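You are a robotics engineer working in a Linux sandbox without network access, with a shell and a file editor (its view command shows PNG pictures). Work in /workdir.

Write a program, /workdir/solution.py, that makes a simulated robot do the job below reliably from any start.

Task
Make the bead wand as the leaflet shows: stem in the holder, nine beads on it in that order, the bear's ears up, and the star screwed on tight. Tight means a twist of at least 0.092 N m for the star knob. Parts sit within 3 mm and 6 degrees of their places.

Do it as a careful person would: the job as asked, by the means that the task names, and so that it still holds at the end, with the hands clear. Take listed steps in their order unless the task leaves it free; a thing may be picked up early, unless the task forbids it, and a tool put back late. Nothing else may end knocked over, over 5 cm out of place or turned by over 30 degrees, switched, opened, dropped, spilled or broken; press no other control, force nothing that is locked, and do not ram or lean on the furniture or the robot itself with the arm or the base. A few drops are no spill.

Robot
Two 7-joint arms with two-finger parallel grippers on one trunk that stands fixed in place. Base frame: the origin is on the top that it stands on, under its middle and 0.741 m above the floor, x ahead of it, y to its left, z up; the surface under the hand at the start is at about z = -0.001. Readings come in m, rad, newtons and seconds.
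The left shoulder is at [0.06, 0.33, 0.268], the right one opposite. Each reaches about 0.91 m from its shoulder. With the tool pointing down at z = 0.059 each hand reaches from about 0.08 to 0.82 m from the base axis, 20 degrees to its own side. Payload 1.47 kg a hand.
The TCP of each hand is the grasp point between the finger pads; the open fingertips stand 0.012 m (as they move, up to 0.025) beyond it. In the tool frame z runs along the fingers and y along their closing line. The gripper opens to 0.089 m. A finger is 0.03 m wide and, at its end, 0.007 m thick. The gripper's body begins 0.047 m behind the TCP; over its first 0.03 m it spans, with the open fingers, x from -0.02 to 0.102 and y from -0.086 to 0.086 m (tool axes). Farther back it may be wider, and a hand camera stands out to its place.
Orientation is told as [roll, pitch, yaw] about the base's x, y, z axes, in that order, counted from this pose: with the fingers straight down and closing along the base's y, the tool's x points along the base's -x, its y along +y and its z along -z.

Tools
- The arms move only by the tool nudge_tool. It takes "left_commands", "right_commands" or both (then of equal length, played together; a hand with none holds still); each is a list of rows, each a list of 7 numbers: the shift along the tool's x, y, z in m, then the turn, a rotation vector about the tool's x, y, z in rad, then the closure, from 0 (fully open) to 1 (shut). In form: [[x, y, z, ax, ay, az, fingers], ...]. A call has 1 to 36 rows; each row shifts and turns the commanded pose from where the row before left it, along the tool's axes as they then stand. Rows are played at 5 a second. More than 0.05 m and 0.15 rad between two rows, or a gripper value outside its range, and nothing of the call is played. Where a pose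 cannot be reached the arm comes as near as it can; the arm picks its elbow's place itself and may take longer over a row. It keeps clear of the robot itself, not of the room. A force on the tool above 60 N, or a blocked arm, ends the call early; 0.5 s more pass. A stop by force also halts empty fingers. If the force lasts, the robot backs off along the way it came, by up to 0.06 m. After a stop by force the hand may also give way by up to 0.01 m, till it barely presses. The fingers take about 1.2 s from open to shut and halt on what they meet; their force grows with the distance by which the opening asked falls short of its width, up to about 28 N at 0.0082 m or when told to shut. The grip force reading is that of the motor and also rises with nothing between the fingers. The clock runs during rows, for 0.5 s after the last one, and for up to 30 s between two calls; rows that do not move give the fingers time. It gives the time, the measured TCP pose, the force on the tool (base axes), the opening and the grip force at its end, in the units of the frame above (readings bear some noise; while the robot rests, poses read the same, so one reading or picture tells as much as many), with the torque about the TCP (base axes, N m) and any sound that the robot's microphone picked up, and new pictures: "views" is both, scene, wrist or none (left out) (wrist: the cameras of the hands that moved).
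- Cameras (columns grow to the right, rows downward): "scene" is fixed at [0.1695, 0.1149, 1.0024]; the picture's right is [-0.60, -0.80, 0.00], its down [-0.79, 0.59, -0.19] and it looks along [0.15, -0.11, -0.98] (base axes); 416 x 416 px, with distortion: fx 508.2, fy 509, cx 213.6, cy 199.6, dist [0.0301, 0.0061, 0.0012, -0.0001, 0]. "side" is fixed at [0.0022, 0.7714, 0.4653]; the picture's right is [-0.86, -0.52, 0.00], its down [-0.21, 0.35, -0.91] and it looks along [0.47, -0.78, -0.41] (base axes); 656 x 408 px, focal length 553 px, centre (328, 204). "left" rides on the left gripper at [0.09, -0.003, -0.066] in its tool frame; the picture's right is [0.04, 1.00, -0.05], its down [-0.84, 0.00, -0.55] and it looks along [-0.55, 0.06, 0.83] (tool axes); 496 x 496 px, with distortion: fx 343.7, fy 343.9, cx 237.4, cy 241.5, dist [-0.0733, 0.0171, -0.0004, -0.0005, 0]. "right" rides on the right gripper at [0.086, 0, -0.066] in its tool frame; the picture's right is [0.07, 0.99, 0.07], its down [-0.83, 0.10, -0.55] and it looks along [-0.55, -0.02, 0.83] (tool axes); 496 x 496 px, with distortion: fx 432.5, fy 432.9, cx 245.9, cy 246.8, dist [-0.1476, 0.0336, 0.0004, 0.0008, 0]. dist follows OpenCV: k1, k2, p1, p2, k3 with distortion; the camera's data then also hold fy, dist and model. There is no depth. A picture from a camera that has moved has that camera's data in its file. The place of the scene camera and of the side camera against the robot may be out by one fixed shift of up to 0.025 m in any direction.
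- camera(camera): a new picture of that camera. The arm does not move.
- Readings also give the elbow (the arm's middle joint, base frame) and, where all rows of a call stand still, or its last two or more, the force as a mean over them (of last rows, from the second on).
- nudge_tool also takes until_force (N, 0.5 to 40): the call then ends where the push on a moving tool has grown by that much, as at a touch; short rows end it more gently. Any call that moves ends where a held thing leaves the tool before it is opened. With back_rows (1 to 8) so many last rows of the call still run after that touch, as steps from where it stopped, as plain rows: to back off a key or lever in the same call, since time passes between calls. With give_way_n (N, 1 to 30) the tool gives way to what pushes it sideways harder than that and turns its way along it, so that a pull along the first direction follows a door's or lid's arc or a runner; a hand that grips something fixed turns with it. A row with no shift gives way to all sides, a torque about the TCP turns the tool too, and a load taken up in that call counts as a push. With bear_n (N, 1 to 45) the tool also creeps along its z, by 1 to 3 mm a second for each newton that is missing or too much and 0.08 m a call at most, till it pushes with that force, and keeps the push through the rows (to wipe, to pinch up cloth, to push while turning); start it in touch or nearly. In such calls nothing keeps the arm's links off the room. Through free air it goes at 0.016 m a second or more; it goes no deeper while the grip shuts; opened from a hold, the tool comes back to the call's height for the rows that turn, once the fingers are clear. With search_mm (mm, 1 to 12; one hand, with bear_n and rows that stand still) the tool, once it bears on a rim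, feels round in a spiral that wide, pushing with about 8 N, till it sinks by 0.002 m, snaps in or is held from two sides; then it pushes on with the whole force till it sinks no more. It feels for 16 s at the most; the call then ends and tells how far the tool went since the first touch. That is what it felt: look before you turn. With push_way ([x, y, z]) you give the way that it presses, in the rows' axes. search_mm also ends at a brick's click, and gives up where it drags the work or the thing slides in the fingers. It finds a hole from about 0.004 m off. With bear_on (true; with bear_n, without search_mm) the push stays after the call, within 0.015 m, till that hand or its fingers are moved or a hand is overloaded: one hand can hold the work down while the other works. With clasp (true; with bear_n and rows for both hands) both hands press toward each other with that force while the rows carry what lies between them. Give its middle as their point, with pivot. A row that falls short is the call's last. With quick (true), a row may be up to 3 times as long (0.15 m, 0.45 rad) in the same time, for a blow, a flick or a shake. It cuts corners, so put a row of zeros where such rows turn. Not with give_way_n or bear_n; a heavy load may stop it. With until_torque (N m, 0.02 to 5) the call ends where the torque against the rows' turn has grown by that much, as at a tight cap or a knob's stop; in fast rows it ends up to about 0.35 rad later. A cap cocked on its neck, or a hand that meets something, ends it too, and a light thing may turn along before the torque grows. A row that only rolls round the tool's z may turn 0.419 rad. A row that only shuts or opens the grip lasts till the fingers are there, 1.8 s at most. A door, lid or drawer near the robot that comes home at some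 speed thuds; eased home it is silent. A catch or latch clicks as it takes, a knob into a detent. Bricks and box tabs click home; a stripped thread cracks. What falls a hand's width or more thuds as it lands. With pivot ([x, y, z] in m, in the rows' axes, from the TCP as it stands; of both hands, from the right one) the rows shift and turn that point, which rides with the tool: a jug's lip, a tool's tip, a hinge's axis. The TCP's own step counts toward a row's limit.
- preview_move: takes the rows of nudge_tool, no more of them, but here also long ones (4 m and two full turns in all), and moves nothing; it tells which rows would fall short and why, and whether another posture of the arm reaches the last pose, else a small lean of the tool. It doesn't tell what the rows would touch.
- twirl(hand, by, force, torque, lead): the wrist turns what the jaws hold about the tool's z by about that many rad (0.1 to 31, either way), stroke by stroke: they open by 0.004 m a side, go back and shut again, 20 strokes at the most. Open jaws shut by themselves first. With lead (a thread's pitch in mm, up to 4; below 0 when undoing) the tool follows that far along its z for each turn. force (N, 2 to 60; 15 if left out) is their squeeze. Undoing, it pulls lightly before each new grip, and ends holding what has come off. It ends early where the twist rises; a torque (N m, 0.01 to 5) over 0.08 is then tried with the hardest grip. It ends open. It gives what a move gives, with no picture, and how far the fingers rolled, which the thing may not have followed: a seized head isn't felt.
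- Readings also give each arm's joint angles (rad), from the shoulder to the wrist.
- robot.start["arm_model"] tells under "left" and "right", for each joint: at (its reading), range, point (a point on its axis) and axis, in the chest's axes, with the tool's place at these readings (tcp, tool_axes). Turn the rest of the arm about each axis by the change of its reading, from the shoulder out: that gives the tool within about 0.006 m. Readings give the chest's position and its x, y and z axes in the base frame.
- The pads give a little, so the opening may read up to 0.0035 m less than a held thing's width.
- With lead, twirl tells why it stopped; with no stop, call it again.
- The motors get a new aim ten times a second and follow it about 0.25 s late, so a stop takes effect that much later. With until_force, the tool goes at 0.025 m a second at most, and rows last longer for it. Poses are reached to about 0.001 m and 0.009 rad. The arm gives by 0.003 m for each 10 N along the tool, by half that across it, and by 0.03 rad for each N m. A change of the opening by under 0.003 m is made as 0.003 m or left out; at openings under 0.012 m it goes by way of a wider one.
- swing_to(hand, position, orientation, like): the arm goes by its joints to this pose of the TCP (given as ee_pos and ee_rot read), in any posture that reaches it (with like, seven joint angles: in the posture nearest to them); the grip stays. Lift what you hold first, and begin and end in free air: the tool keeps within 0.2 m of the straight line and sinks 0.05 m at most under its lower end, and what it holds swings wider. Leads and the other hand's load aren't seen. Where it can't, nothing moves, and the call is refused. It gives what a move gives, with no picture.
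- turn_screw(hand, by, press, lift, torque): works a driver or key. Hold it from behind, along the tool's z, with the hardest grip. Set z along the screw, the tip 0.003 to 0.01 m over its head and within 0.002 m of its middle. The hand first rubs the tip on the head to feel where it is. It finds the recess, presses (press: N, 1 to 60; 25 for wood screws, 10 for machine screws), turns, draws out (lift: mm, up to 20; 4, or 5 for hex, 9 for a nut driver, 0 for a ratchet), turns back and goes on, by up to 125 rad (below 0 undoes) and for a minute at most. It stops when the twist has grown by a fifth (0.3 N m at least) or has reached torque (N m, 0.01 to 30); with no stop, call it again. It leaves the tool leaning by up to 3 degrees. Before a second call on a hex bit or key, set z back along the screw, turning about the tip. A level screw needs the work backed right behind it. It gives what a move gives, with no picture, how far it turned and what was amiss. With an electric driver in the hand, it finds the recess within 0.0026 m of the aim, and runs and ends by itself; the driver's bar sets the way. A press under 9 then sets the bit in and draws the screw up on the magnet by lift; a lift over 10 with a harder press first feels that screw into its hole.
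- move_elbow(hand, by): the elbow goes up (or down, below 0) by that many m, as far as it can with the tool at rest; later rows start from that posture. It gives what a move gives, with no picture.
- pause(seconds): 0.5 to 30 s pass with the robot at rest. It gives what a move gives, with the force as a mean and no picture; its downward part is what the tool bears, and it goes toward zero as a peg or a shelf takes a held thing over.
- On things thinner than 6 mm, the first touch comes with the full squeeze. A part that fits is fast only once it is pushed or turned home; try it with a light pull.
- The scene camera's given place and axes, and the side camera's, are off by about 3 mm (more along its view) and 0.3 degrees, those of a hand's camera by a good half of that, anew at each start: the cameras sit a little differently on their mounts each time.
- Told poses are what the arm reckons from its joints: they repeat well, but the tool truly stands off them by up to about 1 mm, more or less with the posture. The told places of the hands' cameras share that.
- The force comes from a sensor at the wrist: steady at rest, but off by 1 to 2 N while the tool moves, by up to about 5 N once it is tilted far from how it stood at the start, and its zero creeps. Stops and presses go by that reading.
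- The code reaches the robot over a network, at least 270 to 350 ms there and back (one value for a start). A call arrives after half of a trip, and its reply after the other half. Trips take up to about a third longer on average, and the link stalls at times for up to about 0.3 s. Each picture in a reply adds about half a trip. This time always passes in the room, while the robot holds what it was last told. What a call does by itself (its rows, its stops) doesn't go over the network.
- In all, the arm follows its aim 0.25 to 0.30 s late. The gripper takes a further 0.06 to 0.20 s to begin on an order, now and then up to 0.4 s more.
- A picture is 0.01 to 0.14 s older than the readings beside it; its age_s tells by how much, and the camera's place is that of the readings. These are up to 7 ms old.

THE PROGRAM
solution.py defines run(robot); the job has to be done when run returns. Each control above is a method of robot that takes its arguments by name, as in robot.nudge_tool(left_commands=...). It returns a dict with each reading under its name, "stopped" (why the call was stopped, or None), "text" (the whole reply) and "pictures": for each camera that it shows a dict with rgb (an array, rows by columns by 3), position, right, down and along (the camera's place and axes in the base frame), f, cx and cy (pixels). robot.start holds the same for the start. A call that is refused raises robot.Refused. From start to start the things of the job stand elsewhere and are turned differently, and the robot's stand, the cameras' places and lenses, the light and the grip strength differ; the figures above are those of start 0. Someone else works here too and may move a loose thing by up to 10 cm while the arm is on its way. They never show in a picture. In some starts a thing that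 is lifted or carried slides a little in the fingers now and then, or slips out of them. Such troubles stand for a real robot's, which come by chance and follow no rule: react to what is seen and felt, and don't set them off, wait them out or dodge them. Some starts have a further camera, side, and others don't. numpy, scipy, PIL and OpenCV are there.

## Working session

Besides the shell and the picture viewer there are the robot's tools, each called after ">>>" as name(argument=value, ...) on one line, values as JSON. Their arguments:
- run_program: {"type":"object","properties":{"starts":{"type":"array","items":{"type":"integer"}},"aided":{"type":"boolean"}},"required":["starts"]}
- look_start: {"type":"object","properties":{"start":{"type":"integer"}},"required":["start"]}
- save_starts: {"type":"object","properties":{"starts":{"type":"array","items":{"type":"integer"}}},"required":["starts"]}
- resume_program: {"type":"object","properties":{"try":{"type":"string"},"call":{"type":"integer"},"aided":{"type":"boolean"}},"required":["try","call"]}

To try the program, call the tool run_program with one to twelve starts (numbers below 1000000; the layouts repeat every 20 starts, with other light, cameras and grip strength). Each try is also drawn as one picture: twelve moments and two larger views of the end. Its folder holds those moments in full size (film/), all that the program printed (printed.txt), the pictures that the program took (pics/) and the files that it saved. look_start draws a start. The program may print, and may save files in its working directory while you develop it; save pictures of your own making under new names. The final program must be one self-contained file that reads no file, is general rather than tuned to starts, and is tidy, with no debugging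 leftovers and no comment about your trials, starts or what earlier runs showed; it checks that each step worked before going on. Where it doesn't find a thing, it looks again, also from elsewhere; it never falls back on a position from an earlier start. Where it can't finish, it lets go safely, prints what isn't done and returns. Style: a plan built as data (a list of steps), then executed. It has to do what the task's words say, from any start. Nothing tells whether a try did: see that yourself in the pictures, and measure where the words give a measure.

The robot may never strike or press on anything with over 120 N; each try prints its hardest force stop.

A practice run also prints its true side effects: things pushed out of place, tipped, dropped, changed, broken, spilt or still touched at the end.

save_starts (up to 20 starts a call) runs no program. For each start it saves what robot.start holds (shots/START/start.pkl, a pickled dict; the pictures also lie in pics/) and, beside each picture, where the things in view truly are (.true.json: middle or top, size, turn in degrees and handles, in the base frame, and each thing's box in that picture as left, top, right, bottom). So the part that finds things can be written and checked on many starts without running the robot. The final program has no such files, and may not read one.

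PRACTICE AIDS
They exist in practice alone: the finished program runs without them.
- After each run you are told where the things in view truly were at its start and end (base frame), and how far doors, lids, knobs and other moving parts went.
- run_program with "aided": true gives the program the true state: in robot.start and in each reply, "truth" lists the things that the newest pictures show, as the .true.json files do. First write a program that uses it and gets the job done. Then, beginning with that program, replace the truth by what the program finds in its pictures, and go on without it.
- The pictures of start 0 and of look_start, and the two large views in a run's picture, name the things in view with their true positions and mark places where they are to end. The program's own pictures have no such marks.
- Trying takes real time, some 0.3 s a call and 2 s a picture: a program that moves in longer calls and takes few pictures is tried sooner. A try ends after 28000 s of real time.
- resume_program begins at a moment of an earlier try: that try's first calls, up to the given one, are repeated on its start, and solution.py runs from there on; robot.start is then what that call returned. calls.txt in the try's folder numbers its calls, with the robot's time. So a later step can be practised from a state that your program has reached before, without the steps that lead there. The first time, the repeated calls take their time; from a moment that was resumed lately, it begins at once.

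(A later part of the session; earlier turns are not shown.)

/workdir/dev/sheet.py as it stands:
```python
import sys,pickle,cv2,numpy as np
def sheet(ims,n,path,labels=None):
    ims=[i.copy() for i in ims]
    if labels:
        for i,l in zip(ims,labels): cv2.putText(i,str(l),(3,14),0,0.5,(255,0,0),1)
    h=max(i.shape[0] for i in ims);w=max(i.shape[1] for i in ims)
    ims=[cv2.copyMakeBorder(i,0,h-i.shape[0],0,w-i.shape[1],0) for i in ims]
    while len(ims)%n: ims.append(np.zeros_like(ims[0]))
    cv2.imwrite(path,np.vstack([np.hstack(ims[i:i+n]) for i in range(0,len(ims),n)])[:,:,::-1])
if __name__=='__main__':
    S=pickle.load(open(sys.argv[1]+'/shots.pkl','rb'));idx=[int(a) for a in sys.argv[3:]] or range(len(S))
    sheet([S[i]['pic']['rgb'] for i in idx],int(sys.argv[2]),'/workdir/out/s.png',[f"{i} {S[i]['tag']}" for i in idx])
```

```bash
cd /workdir && cat src/70_job.py src/80_plan.py
```

```text
# ------------------------------------------------------------------------------------------------
# The work
# ------------------------------------------------------------------------------------------------

BEAD_LEAN = 0.8          # the camera looks down the bead's hole, and the rod has most room
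LEANS = (1.1, 1.0, 0.9, 0.8, 0.7, 0.6, 0.5, 0.35, 0.2, 0.0, -0.2, -0.44, -0.58)
ELBOW_ROOM = 0.012       # by how much the fingers open wider than what they take
DETOUR = 20.0            # cost of a grasp after which the thing has to be put down again
STAR_GRIP = 0.009        # how far below the standing star's middle the fingers end
STAR_WIDTH = 1.9 * STAR_RADIUS
STAR_CROSSWISE = (0.31 * STAR_RADIUS, STAR_WIDTH)  # grips on the lying star: where along its axis, and how wide
STAR_LENGTHWISE = ((STAR_RADIUS - STAR_CENTRE) / 2, STAR_RADIUS + STAR_CENTRE)
TIGHT_TWIST = 0.092      # N m
AIMED_TWIST = 0.14
BINDING_TWIST = 0.065
SOCKET_PLAY = 0.12       # how far the stem turns freely in its socket, either way from the middle
SWAY = 0.002             # well within the play that the socket leaves to the rod's tip
WAND = ("holder", "stack", "rod", "star")


def pinch(centre, axes, floor, width):
    """The pose with these axes in which the pads hold a point, with the fingers' lowest corner at `floor`."""
    rise, depth = axes[2, 0] + 1e-9, centre[2] - floor
    x = -np.sign(rise) * max(0.0, FINGER_HALF_WIDTH - (depth + 0.0015) / (2 * abs(rise)))
    corner_x, corner_z = -np.sign(rise) * (FINGER_HALF_WIDTH - FINGER_CORNER), fingertip(width) - FINGER_CORNER
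    z = corner_z - (FINGER_CORNER - depth - rise * (corner_x - x)) / axes[2, 2]
    return pose_with((x, 0, z), centre, axes)


def from_above(pose):
    return [pose.shifted(UP * height) for height in (0.05, 0.025, 0.0)]


def upright_lean(axis):
    """The lean of the tool at which a direction, given in the tool's axes, points up."""
    return np.arctan2(axis[0], -axis[2])


def lean_to_put_down(shape, lean, axis):
    """The lean at which a thing taken at `lean` is put down aside: the bear as upright as the table allows."""
    leans = [other for other in LEANS if other >= -0.2] if shape is BEAR and lean > 0.3 else [lean]
    return min(leans, key=lambda other: abs(wrap(other - upright_lean(axis))))


@dataclass
class Held:
    """A thing in a hand: its frame in the tool's axes, its width there, and the way it was taken by."""
    hand: str
    thing: Thing
    hold: Pose
    width: float
    way: Way


class Job:
    """The steps of the job. Each leaves the hands in free air, whether it works or not."""

    def __init__(self, robot):
        self.body = Body(robot)
        self.bench = Bench(self.body)
        self.room = self.body.room
        self.order = []
        self.held = None
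        self.table_felt = False

    def read_leaflet(self):
        self.order = self.bench.read_leaflet()

    def clear_hands(self):
        for hand in HANDS:
            self.body.park(hand)

    # Handling of any part

    def feel(self, hand, goal, force=3.0, step=0.0015):
        """Moves gently toward a pose, and tells how far above it the hand ended."""
        self.body.glide(hand, goal, step, until_force=force)
        return self.body.pose(hand).p[2] - goal.p[2]

    def close_on(self, way, thing, width, balls):
        """Shuts the fingers on a thing of about this width, whose bulk is given by balls in its own axes."""
        body, hand = self.body, way.hand
        body.grip(hand, 0)
        if abs(body.opening(hand) - width) > 0.004:
            body.grip(hand, way.opening)
            raise Trouble(f"the fingers didn't close on the {thing.kind} part")
        hold = body.pose(hand).inverse() @ thing.frame
        self.held = Held(hand, thing, Pose(hold.p * (1, 0, 1), hold.R), body.opening(hand), way)
        body.load[hand] = np.column_stack([hold.out(balls[:, :3]), balls[:, 3]])

    def check_grip(self):
        if self.body.opening(self.held.hand) < self.held.width - 0.004:
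            raise Trouble(f"the {self.held.thing.kind} part has slipped out of the fingers")

    def release(self):
        held, self.held = self.held, None
        self.body.load[held.hand] = np.zeros((0, 4))
        self.body.grip(held.hand, held.way.opening)

    def still_holds(self):
        """Whether a part is in the fingers; fingers that have lost theirs are opened."""
        if self.held:
            self.body.grip(self.held.hand, 0)
            if self.body.opening(self.held.hand) < 0.003:
                self.release()
        return self.held is not None

    def set_down(self, way):
        """Lowers the held thing from the way's first pose till it rests, and lets go of it."""
        free, near, down = way.poses
        try:
            self.body.move(way.hand, near)
            self.feel(way.hand, down.shifted(-UP * 0.003), 2.0, 0.0012)
            self.release()
            self.body.move(way.hand, near)
        finally:
            self.body.glide(way.hand, free)

    def let_go(self):
        """Puts what is still in the fingers back where it came from, or else on whatever is below."""
        held, body = self.held, self.body
        if not self.still_holds():
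            return
        with contextlib.suppress(Trouble):
            way = body.begin([Way(held.hand, held.way.poses, held.width)], "put it back", REST)
            if self.still_holds():
                self.set_down(way)
                if held.thing.kind != "stem":
                    self.bench.add(held.thing)
        if self.still_holds():
            here = body.aim[held.hand]
            self.feel(held.hand, here.shifted(UP * (self.room.table - here.p[2])), 2.0, 0.002)
            self.release()
            body.glide(held.hand, here)

    def pinches(self, thing):
        """The poses in which the pads would hold a bead or the star as it lies, each with its width between them."""
        shape, scale, floor = thing.shape, self.bench.scale, self.room.table + 0.0012
        stands, leans = abs(thing.axis[2]) > 0.95, LEANS
        along = bearing(thing.frame.R[:, 0] if stands else thing.axis)
        if shape is not STAR:
            points = thing.frame.out(np.vstack(shape.parts) * scale)
            grips = [(yaw, thing.place, np.ptp(points @ heading(yaw + np.pi / 2)))
                     for yaw in along + bearings(24 if stands else 4 if shape is RING else 12)]
        elif stands:
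            grips = [(yaw, thing.place, STAR_THICKNESS * scale) for yaw in along + bearings(2)]
            floor, leans = thing.place[2] - STAR_GRIP * scale, [0.0]
        else:
            grips = [(yaw, thing.frame.out(UP * at * scale), span * scale)
                     for yaw, (at, span) in zip(along + bearings(4), [STAR_CROSSWISE, STAR_LENGTHWISE] * 2)]
        for (yaw, centre, width), lean in itertools.product(grips, leans):
            yield pinch(centre, attitude(yaw, lean), floor, width), width

    def grasps(self, thing):
        """The ways to take a bead or the star; each notes the effort that it leaves to be made."""
        ways = []
        for grasp, width in self.pinches(thing):
            axis = thing.axis @ grasp.R
            later, lean = upright_lean(axis), upright_lean(grasp.R[2])
            if thing.shape is STAR:
                effort, direct = 0.0, -0.75 < later < 1.15
            else:
                later = wrap(later - BEAD_LEAN, 2 * np.pi if thing.shape is BEAR else np.pi)
                effort, direct = 8 * abs(later), -0.65 < later < 0.47
            by_edges = thing.shape is CUBE and np.abs(grasp.R[:, 1] @ thing.frame.R).max() < 0.98
            if abs(axis[1]) > 0.15 or by_edges or not direct:
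                tilt = abs(wrap(lean_to_put_down(thing.shape, lean, axis) - upright_lean(axis))) + 2 * abs(axis[1])
                effort = DETOUR + abs(lean - 0.3) + 5 * tilt * (thing.shape is BEAR)
            back = np.cross(grasp.R[:, 1], UP)
            approaches = [(0.02 * (lean > 0.4), 0.025), (0.06 * np.sin(lean), 0.025), (0.08 * np.sin(lean), 0.009)]
            for hand, (rank, (behind, above)) in itertools.product(HANDS, enumerate(approaches)):
                poses = [grasp.shifted(UP * 0.045 + back * behind), grasp.shifted(UP * above), grasp]
                ways.append(Way(hand, poses, width + ELBOW_ROOM, effort + 2 * rank, effort))
        return ways

    def take(self, thing):
        body, bench, kind = self.body, self.bench, thing.kind
        way = body.begin(self.grasps(thing), f"the {kind} part", [thing])
        seen = bench.confirm(bench.shoot(way.hand), thing)
        near, grasp = (seen.frame @ thing.frame.inverse() @ pose for pose in way.poses[1:])
        try:
            body.move(way.hand, near)
            if not self.table_felt:
                seen = self.feel_table(way.hand, grasp, seen)
            elif self.feel(way.hand, grasp, 3.0, 0.002) > 0.003:
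                raise Trouble(f"the fingers met something beside the {kind} part")
            self.close_on(way, seen, way.opening - ELBOW_ROOM, np.array([[0, 0, 0, seen.shape.reach * bench.scale]]))
            del self.room.small[thing]
        finally:
            body.glide(way.hand, near)
            body.glide(way.hand, way.poses[0])
        self.check_grip()
        return self.held

    def feel_table(self, hand, grasp, thing):
        """Lets the fingertips touch the table beside a thing, and corrects the height of both."""
        higher = self.feel(hand, grasp.shifted(-UP * 0.006), 2.5, 0.0012) - 0.006 + 0.0012
        if higher > 0.004:
            raise Trouble(f"the fingers met something beside the {thing.kind} part")
        self.table_felt = True
        self.room.table += higher
        return thing.at(thing.frame.shifted(UP * higher))

    def free_places(self, near):
        grid = itertools.product(np.arange(-0.24, 0.2, 0.02), np.arange(-0.4, 0.41, 0.02), [0])
        places = self.bench.frame.out(list(grid))
        places[:, 2] = self.room.table
        room = self.room
        small = np.min([thing.distance(places) for thing in room.things()], 0)
        tall = np.min([thing.distance(places) for thing in [*room.things(room.small), self.bench.whole_wand]], 0)
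        merit = np.minimum(small, 0.08) + np.minimum(tall, 0.16) - 0.1 * norm(places - near)
        merit[(small < 0.04) | (places[:, 0] < 0.15)] = -np.inf
        for _ in range(5):
            if np.isfinite(merit.max()):
                best = places[merit.argmax()]
                yield best
                merit[norm(places - best) < 0.07] = -np.inf

    def best_grasps(self, thing, effort=np.inf):
        """The costs of the ways to take a thing with less than this effort left, once the whole wand stands."""
        self.room.small["whole wand"] = self.bench.whole_wand
        ways = self.body.weigh([way for way in self.grasps(thing) if way.note < effort], [thing])
        del self.room.small["whole wand"]
        return [way.cost - way.note for way in ways]

    def turn_over(self, held):
        """Puts the held thing down at a free place: upright if the hand can turn it so, else as it lay."""
        shape, scale = held.thing.shape, self.bench.scale
        lean = lean_to_put_down(shape, upright_lean(held.way.poses[0].R[2]), held.hold.R[:, 2])
        if shape is STAR and held.way.note < DETOUR:
            lean = upright_lean(held.hold.R[:, 2])
        ways = []
        for (rank, place), yaw in itertools.product(enumerate(self.free_places(held.thing.place)), bearings(12)):
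            axes = attitude(yaw, lean) @ held.hold.R
            frame = Pose(place - UP * scale * (np.vstack(shape.parts) @ axes[2]).min(), axes)
            down = frame @ held.hold.inverse()
            ways.append(Way(held.hand, from_above(down), held.width, 0.5 * rank, held.thing.at(frame)))
        less = max(DETOUR, held.way.note - 2)
        way = self.body.begin(ways, "a free place", [], lambda way: len(self.best_grasps(way.note, less)) > 1)
        self.set_down(way)
        self.bench.add(way.note)

    def make_room(self):
        """Moves aside the parts that lie so near the holder that the wand would bar the way to them."""
        bench = self.bench
        for rough in bench.things:
            if rough.kind in (*self.order, "star") and norm(rough.place - bench.frame.p) < 0.11:
                thing = bench.find(rough.kind, rough.place)
                if min(self.best_grasps(thing), default=np.inf) > 15:
                    self.turn_over(self.take(thing))

    def take_ready(self, kind):
        """Takes a part so that it can go on the rod, putting it down in between where one grasp won't do."""
        for _ in range(4):
            held = self.take(self.bench.find(kind))
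            if held.thing.upright if kind == "star" else held.way.note < DETOUR:
                return held
            self.turn_over(held)
        raise Trouble(f"the {kind} part can't be turned upright")

    # The stem

    def take_stem(self):
        body, bench, scale = self.body, self.bench, self.bench.scale
        thing = bench.find_stem()
        at = thing.frame.out(UP * 0.043 * scale)
        at[2] = max(at[2] - 0.005, self.room.table + FINGER_CORNER + 0.001)
        corner = (FINGER_HALF_WIDTH - FINGER_CORNER, 0, fingertip(0.014) - FINGER_CORNER)
        ways = []
        for hand, lean in itertools.product(HANDS, (-0.44, -0.36, -0.28)):
            grasp = pose_with(corner, at, attitude(bearing(-thing.axis), lean))
            ways.append(Way(hand, from_above(grasp), 0.03, 10 * (lean + 0.44), grasp.inverse() @ thing.frame))
        way = body.begin(ways, "the stem", REST, lambda way: body.weigh(self.ways_to_holder(way.hand, way.note), WAND))
        seen, found = fit_stem([bench.shoot(way.hand)], thing.frame, thing.hue, scale)
        if found < 0.55 or norm(seen.p - thing.place) > 0.008:
            raise Trouble("the stem is no longer where it was")
        seen = seen.shifted(thing.axis * (thing.axis @ (thing.place - seen.p)))
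        near, grasp = (seen @ thing.frame.inverse() @ pose for pose in way.poses[1:])
        try:
            body.move(way.hand, near)
            if self.feel(way.hand, grasp, 3.0, 0.002) > 0.004:
                raise Trouble("the fingers met something beside the stem")
            self.close_on(way, thing.at(seen), 1.9 * HANDLE_RADIUS * scale,
                          chain(0 * UP, UP * STEM_LENGTH * scale, 0.006, 20))
            bench.stem = None
        finally:
            body.glide(way.hand, grasp.shifted(UP * 0.07))
        return self.held

    def measure_held_stem(self):
        held, scale = self.held, self.bench.scale
        self.check_grip()
        along = unit(held.hold.R[:, 2] * (1, 0, 1))
        by_flats = self.body.opening(held.hand) < 1.83 * HANDLE_RADIUS * scale
        axes = np.column_stack([EY, np.cross(along, EY), along])
        held.hold = Pose(held.hold.p, axes @ turn(UP * by_flats * np.pi / 6))
        hold, found = fit_held_stem(self.bench.shoot(held.hand), held.hold, held.thing.hue, scale)
        if found < 0.5:
            raise Trouble("the stem sits badly in the fingers")
        held.hold = hold

    def ways_to_holder(self, hand, hold):
        """One way for each of the six turns in which the stem fits the socket."""
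        ways = []
        for angle in bearings(6):
            mouth = self.bench.socket @ Pose(np.zeros(3), turn(UP * angle))
            pose = mouth @ hold.inverse()
            poses = [pose.shifted(UP * 0.03), pose.shifted(-UP * 0.014), pose.shifted(-0.06 * pose.R[:, 2])]
            ways.append(Way(hand, poses, 2 * HANDLE_RADIUS * self.bench.scale, note=mouth))
        return ways

    def seat_stem(self):
        body, held = self.body, self.take_stem()
        self.measure_held_stem()
        way = body.begin(self.ways_to_holder(held.hand, held.hold), "the holder", WAND)
        try:
            self.insert_stem(way.note)
        except Trouble:
            body.glide(held.hand, way.poses[0])
            raise
        self.release()
        try:
            body.move(held.hand, body.aim[held.hand].shifted(UP * 0.012))
            body.grip(held.hand, 0)
            self.feel(held.hand, body.aim[held.hand].shifted(-UP * 0.014), 8.0, 0.001)
        finally:
            body.grip(held.hand, 0.04)
            body.glide(held.hand, way.poses[-1])

    def insert_stem(self, mouth):
        body, held = self.body, self.held
        for twist in (0.0, 0.0, 0.1, -0.1):
            self.measure_held_stem()
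            pose = mouth.turned(UP * twist, mouth.p) @ held.hold.inverse()
            deep = pose.shifted(-UP * 0.014)
            body.move(held.hand, pose.shifted(UP * 0.01))
            if self.feel(held.hand, deep, 4.0) > 0.003 and self.feel(held.hand, deep, 7.0) > 0.003:
                self.check_grip()
                body.play(held.hand, [np.zeros(6)] * 2, bear_n=6, search_mm=4, push_way=(-pose.R[2]).tolist())
            off = body.pose(held.hand).p - deep.p
            if off[2] < 0.003 and norm(level(off)) < 0.007:
                return
            body.move(held.hand, body.aim[held.hand].shifted(UP * (0.04 - off[2])))
        raise Trouble("the stem doesn't go into the holder")

    # The beads

    def measure_held(self, picture):
        held = self.held
        self.check_grip()
        fit = fit_held_star if held.thing.shape is STAR else fit_held_bead
        hold = fit(picture, held.thing, held.hold, self.bench.scale)
        if hold is None:
            raise Trouble(f"the {held.thing.kind} part has shifted in the fingers")
        held.hold = hold

    def on_tip(self, tip, yaw):
        """The tool's pose when the held thing stands upright on the rod's tip."""
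        frame = Pose(tip + UP * self.held.thing.shape.foot * self.bench.scale, turn(UP * yaw))
        return frame @ self.held.hold.inverse()

    def bring_to_rod(self, depth, later_poses):
        """Puts the held thing's hole over the rod, up to this deep, and gives the pose where it entered."""
        body, bench, held = self.body, self.bench, self.held
        self.measure_held(bench.shoot(held.hand))
        ways = []
        for yaw in bearings(16):
            pose = self.on_tip(bench.tip, yaw)
            back = -unit(level(pose.R[:, 0]))
            poses = [pose.shifted(0.07 * back + 0.025 * UP), pose.shifted(0.03 * back + 0.015 * UP)]
            ways.append(Way(held.hand, poses + later_poses(pose), held.width, note=yaw))
        way = body.begin(ways, "the rod", WAND)
        for offset in [np.zeros(3)] * 2 + list(0.002 * heading(bearings(4))):
            pictures = []
            for pose in way.poses[:2]:
                body.move(held.hand, pose)
                pictures.append(bench.shoot(held.hand))
            self.measure_held(pictures[-1])
            entry = self.on_tip(bench.measure_tip(pictures) + offset, way.note)
            body.move(held.hand, entry.shifted(UP * 0.01))
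            short_by = self.feel(held.hand, entry.shifted(-UP * depth), 2.5)
            is_on = self.wand_follows(held.hand) if held.thing.shape is STAR else short_by < 0.006
            if is_on:
                return entry
            body.move(held.hand, entry.shifted(UP * 0.02))
        raise Trouble(f"the {held.thing.kind} part doesn't go on the rod")

    def travel_on_rod(self):
        """How far the hand can lower the bead: to just above the stack, or till the tip nears the gripper."""
        held = self.held
        depths = np.arange(0, self.bench.tip[2] - self.bench.stack.top[2] - 0.003, 0.001)
        tip = held.hold.out(UP * (depths[:, None] - held.thing.shape.foot * self.bench.scale))
        balls = hand_balls(held.width)
        free = (norm(tip[:, None] - balls[:, :3]) - balls[:, 3]).min(1) > 0.006
        return depths[np.cumprod(free).astype(bool)].max(initial=0.0)

    def thread_bead(self, number):
        held = self.take_ready(self.order[number])
        if held.thing.shape is not BEAR and abs(wrap(upright_lean(held.hold.R[:, 2]) - BEAD_LEAN)) > np.pi / 2:
            held.hold = held.hold @ UPSIDE_DOWN
        entry = self.bring_to_rod(0.013, lambda pose: [pose.shifted(-UP * self.travel_on_rod())])
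        try:
            self.feel(held.hand, entry.shifted(-UP * self.travel_on_rod()), 4.0, 0.004)
            self.release()
        finally:
            self.body.glide(held.hand, entry.shifted(UP * 0.02))

    def bead_sits(self, number):
        return self.bench.bead_sits(self.order[number])

    def note_bead(self, number):
        self.bench.note_bead(self.order[number])

    # The star

    def stroke(self, pose):
        """The poses of a half turn of the star."""
        return [pose.turned(-UP * angle, self.bench.tip) for angle in np.linspace(0, np.pi, 5)]

    def roll(self, hand, angle, rows, **options):
        """Turns the tool about its own axis, clockwise from above; tells why it stopped early, if it did."""
        return self.body.play(hand, [np.r_[0, 0, 0, UP * angle / rows]] * rows, **options)

    def twist_after(self, hand, angle):
        self.roll(hand, angle, 1)
        return self.body.reading[hand + "_wrist_torque"][2]

    def wand_follows(self, hand):
        """Sways the held star a little, and tells whether the beads sway along: then it has caught the rod."""
        body, bench, middle = self.body, self.bench, self.body.aim[hand]
        beads = bench.stack.top + bench.scale * lathe(*((ROUND.reach, -depth) for depth in np.linspace(0.005, 0.04, 8)))
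        looks = []
        body.glide(hand, middle.shifted(UP * SWAY))
        for sway in (SWAY * middle.R[:, 1], -SWAY * middle.R[:, 1]):
            body.glide(hand, middle.shifted(UP * SWAY + sway))
            picture = bench.shoot(hand)
            looks.append(sample(picture.colour, picture.project([beads, beads + 0.6 * sway])))
        body.glide(hand, middle)
        change_if_still, change_if_swayed = norm(looks[0] - looks[1]).mean(1)
        return change_if_swayed < change_if_still

    def start_star(self):
        """The star is stood on its hub first, so that the fingers can take it from above by its faces."""
        held = self.take_ready("star")
        self.bring_to_rod(0.01, self.stroke)
        self.roll(held.hand, np.pi, 20, bear_n=3, until_torque=BINDING_TWIST)
        self.release()
        self.body.glide(held.hand, self.body.aim[held.hand].shifted(UP * 0.05))

    @contextlib.contextmanager
    def hand_at_star(self):
        """Brings open fingers round the star on the rod, and takes them away again afterwards."""
        body, star, ways = self.body, self.bench.star_on_rod(), []
        if star is None:
            raise Trouble("the star isn't to be seen on the rod")
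        for hand, yaw in itertools.product(HANDS, bearing(star.frame.R[:, 0]) + bearings(2)):
            grasp = pinch(star.place, attitude(yaw), star.place[2] - STAR_GRIP * self.bench.scale, STAR_THICKNESS)
            ways.append(Way(hand, [grasp.shifted(UP * 0.055), *self.stroke(grasp)],
                            STAR_WIDTH * self.bench.scale + 0.014))
        way = body.begin(ways, "the star", WAND)
        try:
            body.move(way.hand, way.poses[1])
            yield way
        finally:
            body.grip(way.hand, way.opening)
            body.glide(way.hand, body.aim[way.hand].shifted(UP * 0.06))

    def grip_star(self, hand):
        self.body.grip(hand, 0)
        if abs(self.body.opening(hand) - STAR_THICKNESS * self.bench.scale) > 0.002:
            raise Trouble("the fingers didn't close on the star's faces")

    def run_star_down(self, way):
        """Turns the star, half a turn at a time, till it begins to bind."""
        body, hand = self.body, way.hand
        for _ in range(22):
            self.grip_star(hand)
            if self.roll(hand, np.pi, 16, bear_n=2, until_torque=BINDING_TWIST):
                return
            body.grip(hand, way.opening)
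            self.roll(hand, -np.pi, 8)
            body.aim[hand] = body.pose(hand)
            body.move(hand, way.poses[1])
        raise Trouble("the star turns without binding")

    def pull_star_tight(self, hand):
        """Turns the star on in small steps, stopping before the stem jumps in its socket; gives the twist reached."""
        idle = np.mean([self.twist_after(hand, 0) for _ in range(4)])
        self.grip_star(hand)
        twists, most = [0.0, 0.0], 0.0
        for _ in range(55):
            twists.append(self.twist_after(hand, 0.05) - idle)
            most = max(most, np.mean(twists[-3:]))
            if most >= AIMED_TWIST or (most > TIGHT_TWIST and twists[-1] < 0.7 * most):
                break
        self.centre_stem(hand, idle)
        return most

    def centre_stem(self, hand, idle):
        """Eases the wand back till the twist is gone, and on to the middle of its play in the socket."""
        for _ in range(13):
            if self.twist_after(hand, -0.04) - idle < AIMED_TWIST / 4:
                self.roll(hand, -SOCKET_PLAY, 3)
                return

    def tighten_star(self):
        for _ in range(5):
            with self.hand_at_star() as way:
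                self.run_star_down(way)
            with self.hand_at_star() as way:
                twist = self.pull_star_tight(way.hand)
            if twist > 1.2 * TIGHT_TWIST:
                return print(f"The star is tightened with {twist:.3f} N m.")
        raise Trouble(f"the star takes a twist of only {twist:.3f} N m")

# ------------------------------------------------------------------------------------------------
# The plan
# ------------------------------------------------------------------------------------------------

@dataclass
class Step:
    """Something to do, a look that tells whether it is done, and what is to be noted then.

    An action with no such look checks its own result.
    """
    name: str
    action: object
    check: object = None
    note: object = None
    arguments: tuple = ()
    attempts: int = 12
    needed: bool = True


def make_plan(job):
    bench = job.bench
    return [Step("read the leaflet", job.read_leaflet, attempts=4),
            Step("find the holder", bench.find_holder, attempts=3),
            Step("look over the bench", bench.survey),
            Step("make room round the holder", job.make_room, attempts=3, needed=False),
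            Step("put the stem in the holder", job.seat_stem, bench.stem_stands, bench.note_stem),
            *(Step(f"thread bead {number + 1}", job.thread_bead, job.bead_sits, job.note_bead, (number,))
              for number in range(len(BEAD_PANELS))),
            Step("start the star on its thread", job.start_star, bench.star_on_rod),
            Step("screw the star tight", job.tighten_star, attempts=4),
            Step("take the hands away", job.clear_hands)]


def attempt(name, action, *arguments):
    """Runs an action, and tells whether it went through."""
    try:
        action(*arguments)
    except Trouble as trouble:
        print(f"{name}: {trouble}")
        return False
    return True


def is_done(job, step, went_through):
    """Looks at the result of a step till two agree, of the looks and of what was felt in doing it."""
    votes = [went_through]
    for _ in range(5 if step.check else 0):
        with contextlib.suppress(Trouble):
            votes.append(bool(step.check(*step.arguments)))
        if votes.count(votes[-1]) > 1:
            break
        job.body.shun_way()
    return votes[-1]


def carry_out(job, step):
    for _ in range(step.attempts):
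        went_through = attempt(step.name, step.action, *step.arguments)
        if not went_through:
            job.body.shun_way()
            attempt("letting go", job.let_go)
        if is_done(job, step, went_through):
            if step.note:
                step.note(*step.arguments)
            return True
    return False


def run(robot):
    job = Job(robot)
    plan = make_plan(job)
    for index, step in enumerate(plan):
        if not carry_out(job, step) and step.needed:
            attempt("taking the hands away", job.clear_hands)
            print("Not done: " + "; ".join(rest.name for rest in plan[index:]))
            return
    print("The bead wand is finished.")
```

```bash
cd /workdir && ls runs/059_start223/pics | grep png | tail -70 | tr '\n' ' '; cat dev/shp.py; grep -n "def fit_held_star" -A45 src/50_parts.py
```

```text
182_left.png 185_left.png 188_left.png 198_left.png 200_left.png 202_left.png 205_left.png 208_left.png 214_left.png 219_left.png 221_left.png 230_left.png 233_left.png 238_left.png 244_left.png 247_left.png 249_left.png 258_left.png 260_left.png 266_right.png 272_right.png 276_right.png 278_right.png 287_left.png 290_left.png 293_left.png 299_left.png 303_left.png 305_left.png 313_left.png 315_left.png 319_left.png 325_left.png 328_left.png 330_left.png 339_left.png 341_left.png 344_left.png 359_left.png 362_left.png 378_left.png 382_right.png 389_right.png 392_right.png 394_right.png 405_left.png 410_right.png 414_right.png 420_right.png 433_left.png 437_right.png 440_right.png 446_right.png 449_right.png 451_right.png 463_left.png 467_right.png 473_right.png 479_right.png 495_left.png 499_right.png 502_right.png 508_right.png 511_right.png 513_right.png 519_right.png 521_right.png 528_right.png 530_right.png 608_right.png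 from common import *
import sys,os
d='/workdir/runs/'+sys.argv[1];n=int(sys.argv[2]);size=int(sys.argv[3]);R=[tuple(map(int,s.split('-'))) for s in sys.argv[4:]]
F=[f for f in sorted(glob.glob(d+'/pics/*.png')) if any(a<=int(os.path.basename(f).split('_')[0])<=b for a,b in R)]
sheet([cv2.resize(cv2.imread(f)[...,::-1],(size,size),interpolation=cv2.INTER_AREA) for f in F],n,'/workdir/out/s.png',[os.path.basename(f)[:-4] for f in F]);print(len(F))
446:def fit_held_star(picture, thing, hold, scale):
447-    """Where the star is in the fingers; None if it is not close to where it was."""
448-    views = [view_of(picture, thing, scale)]
449-    shift, found = fit_outlines(views, lambda shift: picture.tool @ hold.shifted(shift), np.zeros(3),
450-                                [0.002, 0.0003, 0.001], (8, 5, 3, 2), 0.02, bleed=1)
451-    return hold.shifted(shift) if found > 0.6 and norm(shift) < 0.002 else None
452-
453-
454-def spot_tip(picture, near):
455-    """The line of sight to the glinting end of the rod, or None."""
456-    size = 0.0008 / picture.pixel_size(near)
457-    pale = np.log(picture.colour.min(2) + 0.2)
458-    offsets = np.array(list(itertools.product(np.linspace(-6, 6, 61), repeat=2))) * size
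459-    pixels = picture.project(near) + offsets[norm(offsets) <= 6 * size]
460-    pixels = pixels[picture.clear(pixels, 8)]
461-    if not len(pixels):
462-        return None
463-    pale = cv2.GaussianBlur(pale, (0, 0), 0.5 * size)
464-    around = sample(pale, pixels[:, None] + 2.1 * size * heading(bearings(12))[:, :2])
465-    glint = sample(pale, pixels) - around.mean(1) - 0.5 * around.std(1)
466-    return picture.rays(pixels[glint.argmax()]) if glint.max() > 0.12 else None
467-
468-
469-def shows_colour(picture, kind, centre, radius):
470-    """Whether the picture has a bead's colour all over that disc."""
471-    toward = unit(picture.camera.p - centre)
472-    pixels = picture.project(np.vstack([ring(centre, toward, share * radius, 24) for share in (0.35, 0.55, 0.7, 0.8)]))
473-    coloured = picture.saturation > 0.22
474-    if kind == "white":
475-        return sample(coloured.astype(np.uint8), pixels).mean() < 0.2
476-    coloured &= np.abs(wrap(picture.hue - HUES[kind], 360)) < 24
477-    return sample(coloured.astype(np.uint8), pixels).mean() > 0.45
478-
479-
480-def holder_score(picture, places, scale):
481-    """How much the picture looks like the holder at each of these places on the table."""
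482-    light, score = np.log(cv2.GaussianBlur(picture.light, (0, 0), 0.8) + 0.05), 0
483-    around = heading(np.linspace(0, 2 * np.pi, 24, endpoint=False))
484-    for radius, height in ((FLANGE_RADIUS, FLANGE_HEIGHT), (BOSS_RADIUS, HOLDER_HEIGHT), (0.0072, HOLDER_HEIGHT)):
485-        steps = radius + np.array([-0.002, 0, 0.002])[:, None, None, None]
486-        pixels = picture.project(places[:, None] + scale * (UP * height + around * steps))
487-        shades = sample(light, pixels)
488-        step = shades[0] - shades[2] if radius == FLANGE_RADIUS else np.ptp(shades, axis=0)
489-        plain = picture.clear(pixels[1]) & (sample(picture.saturation, pixels[0]) < 0.25)
490-        score = score + np.mean(np.clip(step / 0.25, -1, 1) * plain, 1) * (2 if radius == FLANGE_RADIUS else 1)
491-    return score / 4
```

```bash
cd /workdir/dev && python shp.py 059_start223 6 300 405-608
```

```text
25
```

View /workdir/out/s.png

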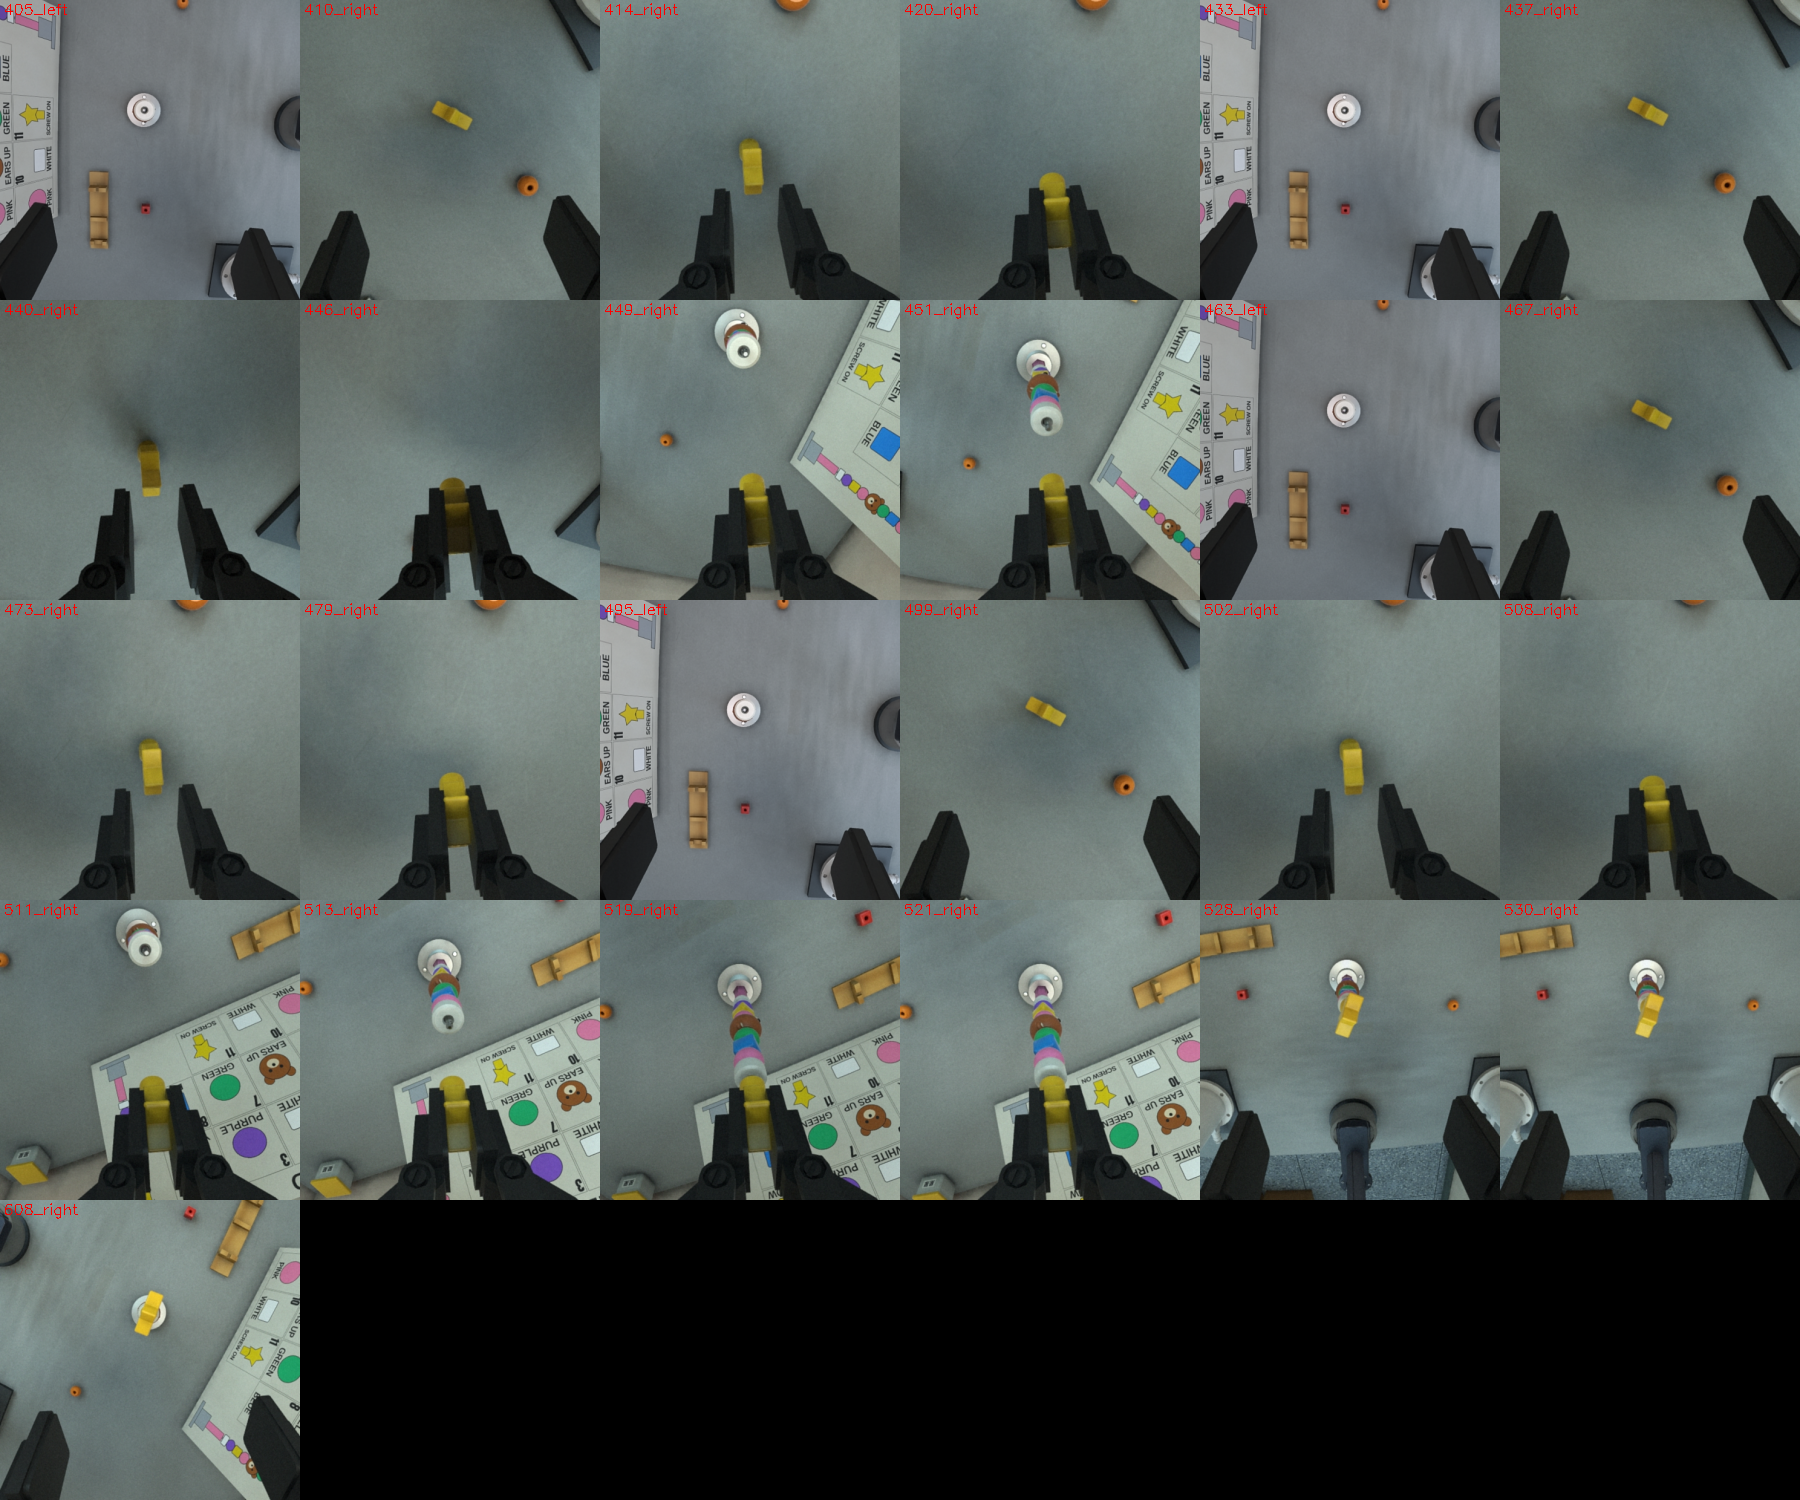

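```bash
cd /workdir && cat dev/common.py; ls dev; sed -n 1,197p src/40_picture.py
```

```text
import pickle, numpy as np, cv2, json, glob
np.set_printoptions(precision=4,suppress=True,linewidth=170)
def load(s): return pickle.load(open(f'/workdir/shots/{s}/start.pkl','rb'))
def truth(s):
    T={}
    for f in glob.glob(f'/workdir/shots/{s}/pics/*.true.json'):
        for t in json.load(open(f))['things']:
            T[(t['name'],tuple(t['centre']))]=t
    return [t for k,t in sorted(T.items())]
from sheet import sheet
def src():
    return ''.join(open(f).read() for f in sorted(glob.glob('/workdir/src/*.py')))
def runlog(name):
    d=glob.glob(f'/workdir/runs/{name}')[0];return pickle.load(open(d+'/log.pkl','rb'))
def pics(L): return [(e,c,p) for e in L['log'] for c,p in e['reply'].get('pictures',{}).items()]
def draw(picture,curves,centre=None,r=248,size=400,gamma=1):
    if centre is None: centre=picture.size/2
    k=size/(2*r);M=np.array([[k,0,size/2-k*centre[0]],[0,k,size/2-k*centre[1]]])
    im=cv2.warpAffine((255*(picture.rgb/255)**gamma).astype(np.uint8),M,(size,size),flags=cv2.INTER_CUBIC)
    for c in curves:
        for p in np.reshape(c,(-1,2)):
            q=M@[*p,1]
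            if np.abs(q).max()<5000: cv2.circle(im,(int(round(q[0])),int(round(q[1]))),0 if len(c)>8 else 2,(0,255,255),-1)
    return im
class Replay:
    """Stands in for the robot: gives logged pictures."""
    def __init__(s,L): s.start=L['start'];s.L=L;s.e=None
    def camera(s,camera): return s.e['reply']
def bench(G,name):
    L=runlog(name);r=Replay(L);b=G['Body'](r);B=G['Bench'](b);out=[]
    for e in L['log']:
        b.reading.update(e['last'])
        if e['name']=='camera' and e['args']['camera'] in('left','right'):
            r.e=e;P=B.shoot(e['args']['camera']);P.e=e;P.hand=e['args']['camera'];P.tag=e['tag'];P.n=e['n'];out.append(P)
    return B,out
cal.py
cal2.py
cand.py
common.py
dg.py
e3.py
e30.py
e31.py
e32.py
e33.py
e34.py
e35.py
e36.py
e37.py
e38.py
e39.py
ed.py
err.py
ex1.py
ex10.py
ex11.py
ex12.py
ex13.py
ex2.py
ex3.py
ex4.py
ex5.py
ex6.py
ex7.py
ex8.py
ex9.py
fb.py
final_v1.py
final_v2.py
final_v3.py
final_v4.py
final_v5.py
final_v6.py
final_v7.py
final_v8.py
hb.py
hc.py
hooks.py
lg.py
lib0.py
main.py
map.py
mont.py
ov.py
r1.py
rp.py
sf.py
sh.py
sheet.py
shp.py
si.py
t10.py
t11.py
t12.py
t13.py
t14.py
t15.py
t16.py
t17.py
t18.py
t19.py
t2.py
t20.py
t21.py
t22.py
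t23.py
t24.py
t25.py
t26.py
t27.py
t28.py
t29.py
t3.py
t30.py
t31.py
t32.py
t33.py
t34.py
t4.py
t5.py
t6.py
t7.py
t8.py
t9.py
t_sway.py
tv.py
vf.py
vs.py
why.py
world.py
# ------------------------------------------------------------------------------------------------
# Pictures
# ------------------------------------------------------------------------------------------------

HUES = {"red": 2, "orange": 24, "brown": 22, "yellow": 47, "green": 147, "blue": 208, "purple": 261, "pink": 336}


class Picture:
    """A picture with its camera, its colours balanced so that the table is a grey of brightness 1."""

    def __init__(self, data, shift=0.0, grey=None):
        self.rgb = np.asarray(data["rgb"], np.float32)
        axes = turn(turn_vector(np.array([data["right"], data["down"], data["along"]], float).T))
        self.camera = Pose(np.array(data["position"], float) + axes @ np.broadcast_to(shift, 3), axes)
        self.focal = np.array([data["f"], data.get("fy", data["f"])], float)
        self.centre = np.array([data["cx"], data["cy"]], float)
        self.distortion = np.array(data.get("dist", np.zeros(5)), float)
        self.size = np.array(self.rgb.shape[1::-1])
        coarse = self.rgb[::6, ::6].reshape(-1, 3)
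        plain = coarse[(coarse.max(1) > 45) & (coarse.min(1) > 0.6 * coarse.max(1))]
        self.grey = np.median(plain if len(plain) else coarse, 0) + 1e-3
        balance = self.grey if grey is None else grey * self.grey.mean() / np.mean(grey)
        self.colour = (self.rgb / balance).astype(np.float32)
        smooth = cv2.GaussianBlur(self.colour, (0, 0), 0.8)
        self.hue, self.saturation, self.value = cv2.split(cv2.cvtColor(smooth, cv2.COLOR_RGB2HSV))
        self.light = self.colour @ np.float32([0.3, 0.59, 0.11])
        self.vivid = (self.saturation > 0.25) & (self.saturation * self.value > 0.2)
        self.hidden = np.zeros(self.light.shape, np.uint8)
        self.tool = None

    def depth(self, points):
        return self.camera.into(points)[..., 2]

    def pixel_size(self, point):
        return self.depth(point) / self.focal[0]

    def project(self, points):
        seen = self.camera.into(points)
        x, y = np.moveaxis(np.clip(seen[..., :2] / np.maximum(seen[..., 2:], 1e-3), -50, 50), -1, 0)
        k1, k2, p1, p2, k3 = self.distortion
        r2 = np.minimum(x * x + y * y, 1.6)
        gain = 1 + r2 * (k1 + r2 * (k2 + r2 * k3))
        return self.centre + self.focal * np.stack([x * gain + 2 * p1 * x * y + p2 * (r2 + 2 * x * x),
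                                                    y * gain + p1 * (r2 + 2 * y * y) + 2 * p2 * x * y], -1)

    def rays(self, pixels):
        pixels = np.asarray(pixels, float)
        flat = cv2.undistortPointsIter(((pixels - self.centre) / self.focal).reshape(-1, 1, 2), np.eye(3),
                                       self.distortion, None, None, (cv2.TERM_CRITERIA_COUNT, 12, 0))[:, 0]
        return unit(np.column_stack([flat, np.ones(len(flat))]) @ self.camera.R.T).reshape(*pixels.shape[:-1], 3)

    def on_plane(self, pixels, point, normal=UP):
        rays = self.rays(pixels)
        return self.camera.p + rays * ((point - self.camera.p) @ normal / (rays @ normal))[..., None]

    def inside(self, pixels, border=0):
        return np.all((pixels >= border) & (pixels <= self.size - 1 - border), -1)

    def tinted(self, hue, within):
        return self.vivid & (np.abs(wrap(self.hue - hue, 360)) < within)

    def tint(self, hue):
        """How strongly each pixel has this hue, whether lit or in shade."""
        pure = cv2.cvtColor(np.float32([[[hue % 360, 1, 1]]]), cv2.COLOR_HSV2RGB)[0, 0]
        chroma = self.colour - self.colour.mean(2, keepdims=True)
        along = chroma @ unit(pure - pure.mean())
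        across = np.sqrt(np.maximum((chroma ** 2).sum(2) - along ** 2, 0))
        return 2 * np.maximum(along - 0.6 * across, 0) / (self.colour.mean(2) + 0.6)

    def cover(self, points, grow=0):
        """The pixels that the hull of these points covers."""
        mask, points = np.zeros_like(self.hidden), points[self.depth(points) > 0.005]
        if len(points):
            hull = cv2.convexHull(np.round(self.project(points)).astype(np.int32))
            cv2.fillConvexPoly(mask, hull, 1)
            cv2.polylines(mask, [hull], True, 1, 1 + 2 * grow)
        return mask

    def hide(self, points, grow=0):
        """Marks the hull of these points as a part of the picture that is not to be read."""
        self.hidden |= self.cover(points, grow)

    def hide_balls(self, balls):
        for ball in balls[self.depth(balls[:, :3]) > balls[:, 3]]:
            self.hide(ring(ball[:3], unit(ball[:3] - self.camera.p), ball[3], 12))

    def clear(self, pixels, border=2):
        return self.inside(pixels, border) & (sample(self.hidden, pixels) == 0)


def sample(image, pixels):
    if image.ndim == 3:
        return np.stack([sample(image[..., i], pixels) for i in range(image.shape[2])], -1)
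    values = ndimage.map_coordinates(image, pixels.reshape(-1, 2).T[::-1], float, order=1, mode="nearest")
    return values.reshape(pixels.shape[:-1])


def walk_round(corners):
    """Even steps round a convex polygon: the side of each, how far along it, and the outward normal."""
    sides = np.roll(corners, -1, 0) - corners
    run = np.r_[0, np.cumsum(norm(sides) + 1e-6)]
    marks = np.linspace(0, run[-1], int(np.clip(run[-1] / 2, 12, 200)), endpoint=False)
    side = np.searchsorted(run, marks, "right") - 1
    return side, ((marks - run[side]) / np.diff(run)[side])[:, None], unit(sides[side][:, ::-1] * (1, -1))


def outline(picture, frame, parts):
    """Points on the outline of a thing made of convex parts, in its own axes, and the normals there."""
    spots = [picture.project(frame.out(part)).astype(np.float32) for part in parts]
    hulls = [cv2.convexHull(pixels, returnPoints=False)[:, 0] for pixels in spots]
    points, normals = [], []
    for index, (part, pixels, hull) in enumerate(zip(parts, spots, hulls)):
        side, share, outward = walk_round(pixels[hull].astype(float))
        on = part[hull[side]] * (1 - share) + part[np.roll(hull, -1)[side]] * share
        seen = picture.project(frame.out(on))
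        kept = picture.clear(seen)
        for other in set(range(len(parts))) - {index}:
            kept &= [cv2.pointPolygonTest(spots[other][hulls[other]], tuple(at), True) < -0.5 for at in seen]
        points.append(on[kept])
        normals.append(outward[kept])
    return np.vstack(points), np.vstack(normals)


def edges_near(image, pixels, normals, reach, contrast):
    """How far out along each normal the nearest strong edge lies, and a weight for it."""
    steps = np.arange(-reach - 1, reach + 1.01, 0.5)
    profile = sample(image, pixels[:, None] + steps[:, None] * normals[:, None])
    fall = (profile[:, :-4] - profile[:, 4:]) / 2
    fall = norm(fall) if image.ndim == 3 else np.maximum(fall, 0)
    peak = np.argmax(fall * (1 - 0.3 * (steps[2:-2] / reach) ** 2), 1)
    crest = fall ** 3 * (np.abs(np.arange(fall.shape[1]) - peak[:, None]) <= 3) + 1e-12
    return crest @ steps[2:-2] / crest.sum(1), np.minimum(fall[np.arange(len(peak)), peak] / contrast, 1) ** 2


def fit_outlines(views, place, guess, leeway, reaches=(6, 4, 2.5, 2), contrast=0.04, bleed=0.0):
    """Moves a thing until its outlines lie on the edges seen.

    Each view is a picture, an image, and the parts that make an outline. A plain image falls off outward
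    across the outline; one in colour just changes there. place(values) is the thing's frame, and edges
    may all lie about `bleed` pixels too far out. Gives the values, and the share of the outlines found.
    """
    guess, leeway = np.r_[guess, 0.0], np.r_[leeway, bleed]
    change, found = np.zeros(len(guess)), 0.0
    for reach in reaches:
        frame, edges = place((guess + change * leeway)[:-1]), []
        for picture, image, parts in views:
            points, normals = outline(picture, frame, parts)
            pixels = picture.project(frame.out(points))
            offset, weight = edges_near(image, pixels, normals, reach, contrast)
            edges.append((picture, points, normals, (pixels * normals).sum(1) + offset, weight))
        weights = np.concatenate([edge[-1] for edge in edges])
        if len(weights) < 10:
            return guess[:-1], 0.0

        def misses(change):
            values = guess + change * leeway
            frame = place(values[:-1])
            return values[-1] + np.concatenate([(picture.project(frame.out(points)) * normals).sum(1) - goal
                                                for picture, points, normals, goal, _ in edges])

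        change = optimize.least_squares(lambda change: np.r_[misses(change) * weights, np.tile(change / 4, 16)],
                                        change, loss="cauchy", f_scale=reach / 4, max_nfev=20).x
        found = np.mean((np.abs(misses(change)) < 1.2) & (weights > 0.3))
    return (guess + change * leeway)[:-1], found


def slab(corners, low, high):
    """A prism over corners (x, y) from one z to another."""
    return np.array([(x, y, z) for x, y in corners for z in (low, high)])


def finger_parts(opening):
    """Pad, blade and back of both fingers, in tool axes."""
    half, tip = opening / 2, fingertip(opening)
    arc = np.linspace(0, np.pi / 2, 4)
    parts = []
    for side in (-1, 1):
        for width, end, corner, inner, outer in ((0.014, tip - 0.0012, 0.003, 0, 0.002),
                                                 (FINGER_HALF_WIDTH, tip, FINGER_CORNER, 0.002, 0.007),
                                                 (0.01, tip - 0.0067, 0.006, 0.007, 0.0125)):
            rounded = np.column_stack([width - corner + corner * np.cos(arc), end - corner + corner * np.sin(arc)])
            edge = np.vstack([rounded, (width, tip - 0.04)])
            parts.append(slab([*edge, *edge * (-1, 1)], side * (half + inner), side * (half + outer))[:, [0, 2, 1]])
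    return parts


def camera_shift(data, mount):
    """How far a hand's camera truly sits from its given place, in its own axes, from the open fingers."""
    picture = Picture(data)
    picture.camera = mount
    tip = fingertip(FULL_OPENING)
    picture.hide(slab(itertools.product((-0.03, 0.016), (-0.1, 0.1)), tip - 0.05, tip - 0.03))
    moved, found = fit_outlines([(picture, -np.sqrt(picture.light), finger_parts(FULL_OPENING))],
                                lambda p: Pose(p, np.eye(3)), np.zeros(3), [0.004] * 3, (14, 10, 6, 3, 2, 2))
    return found, -moved @ mount.R
```

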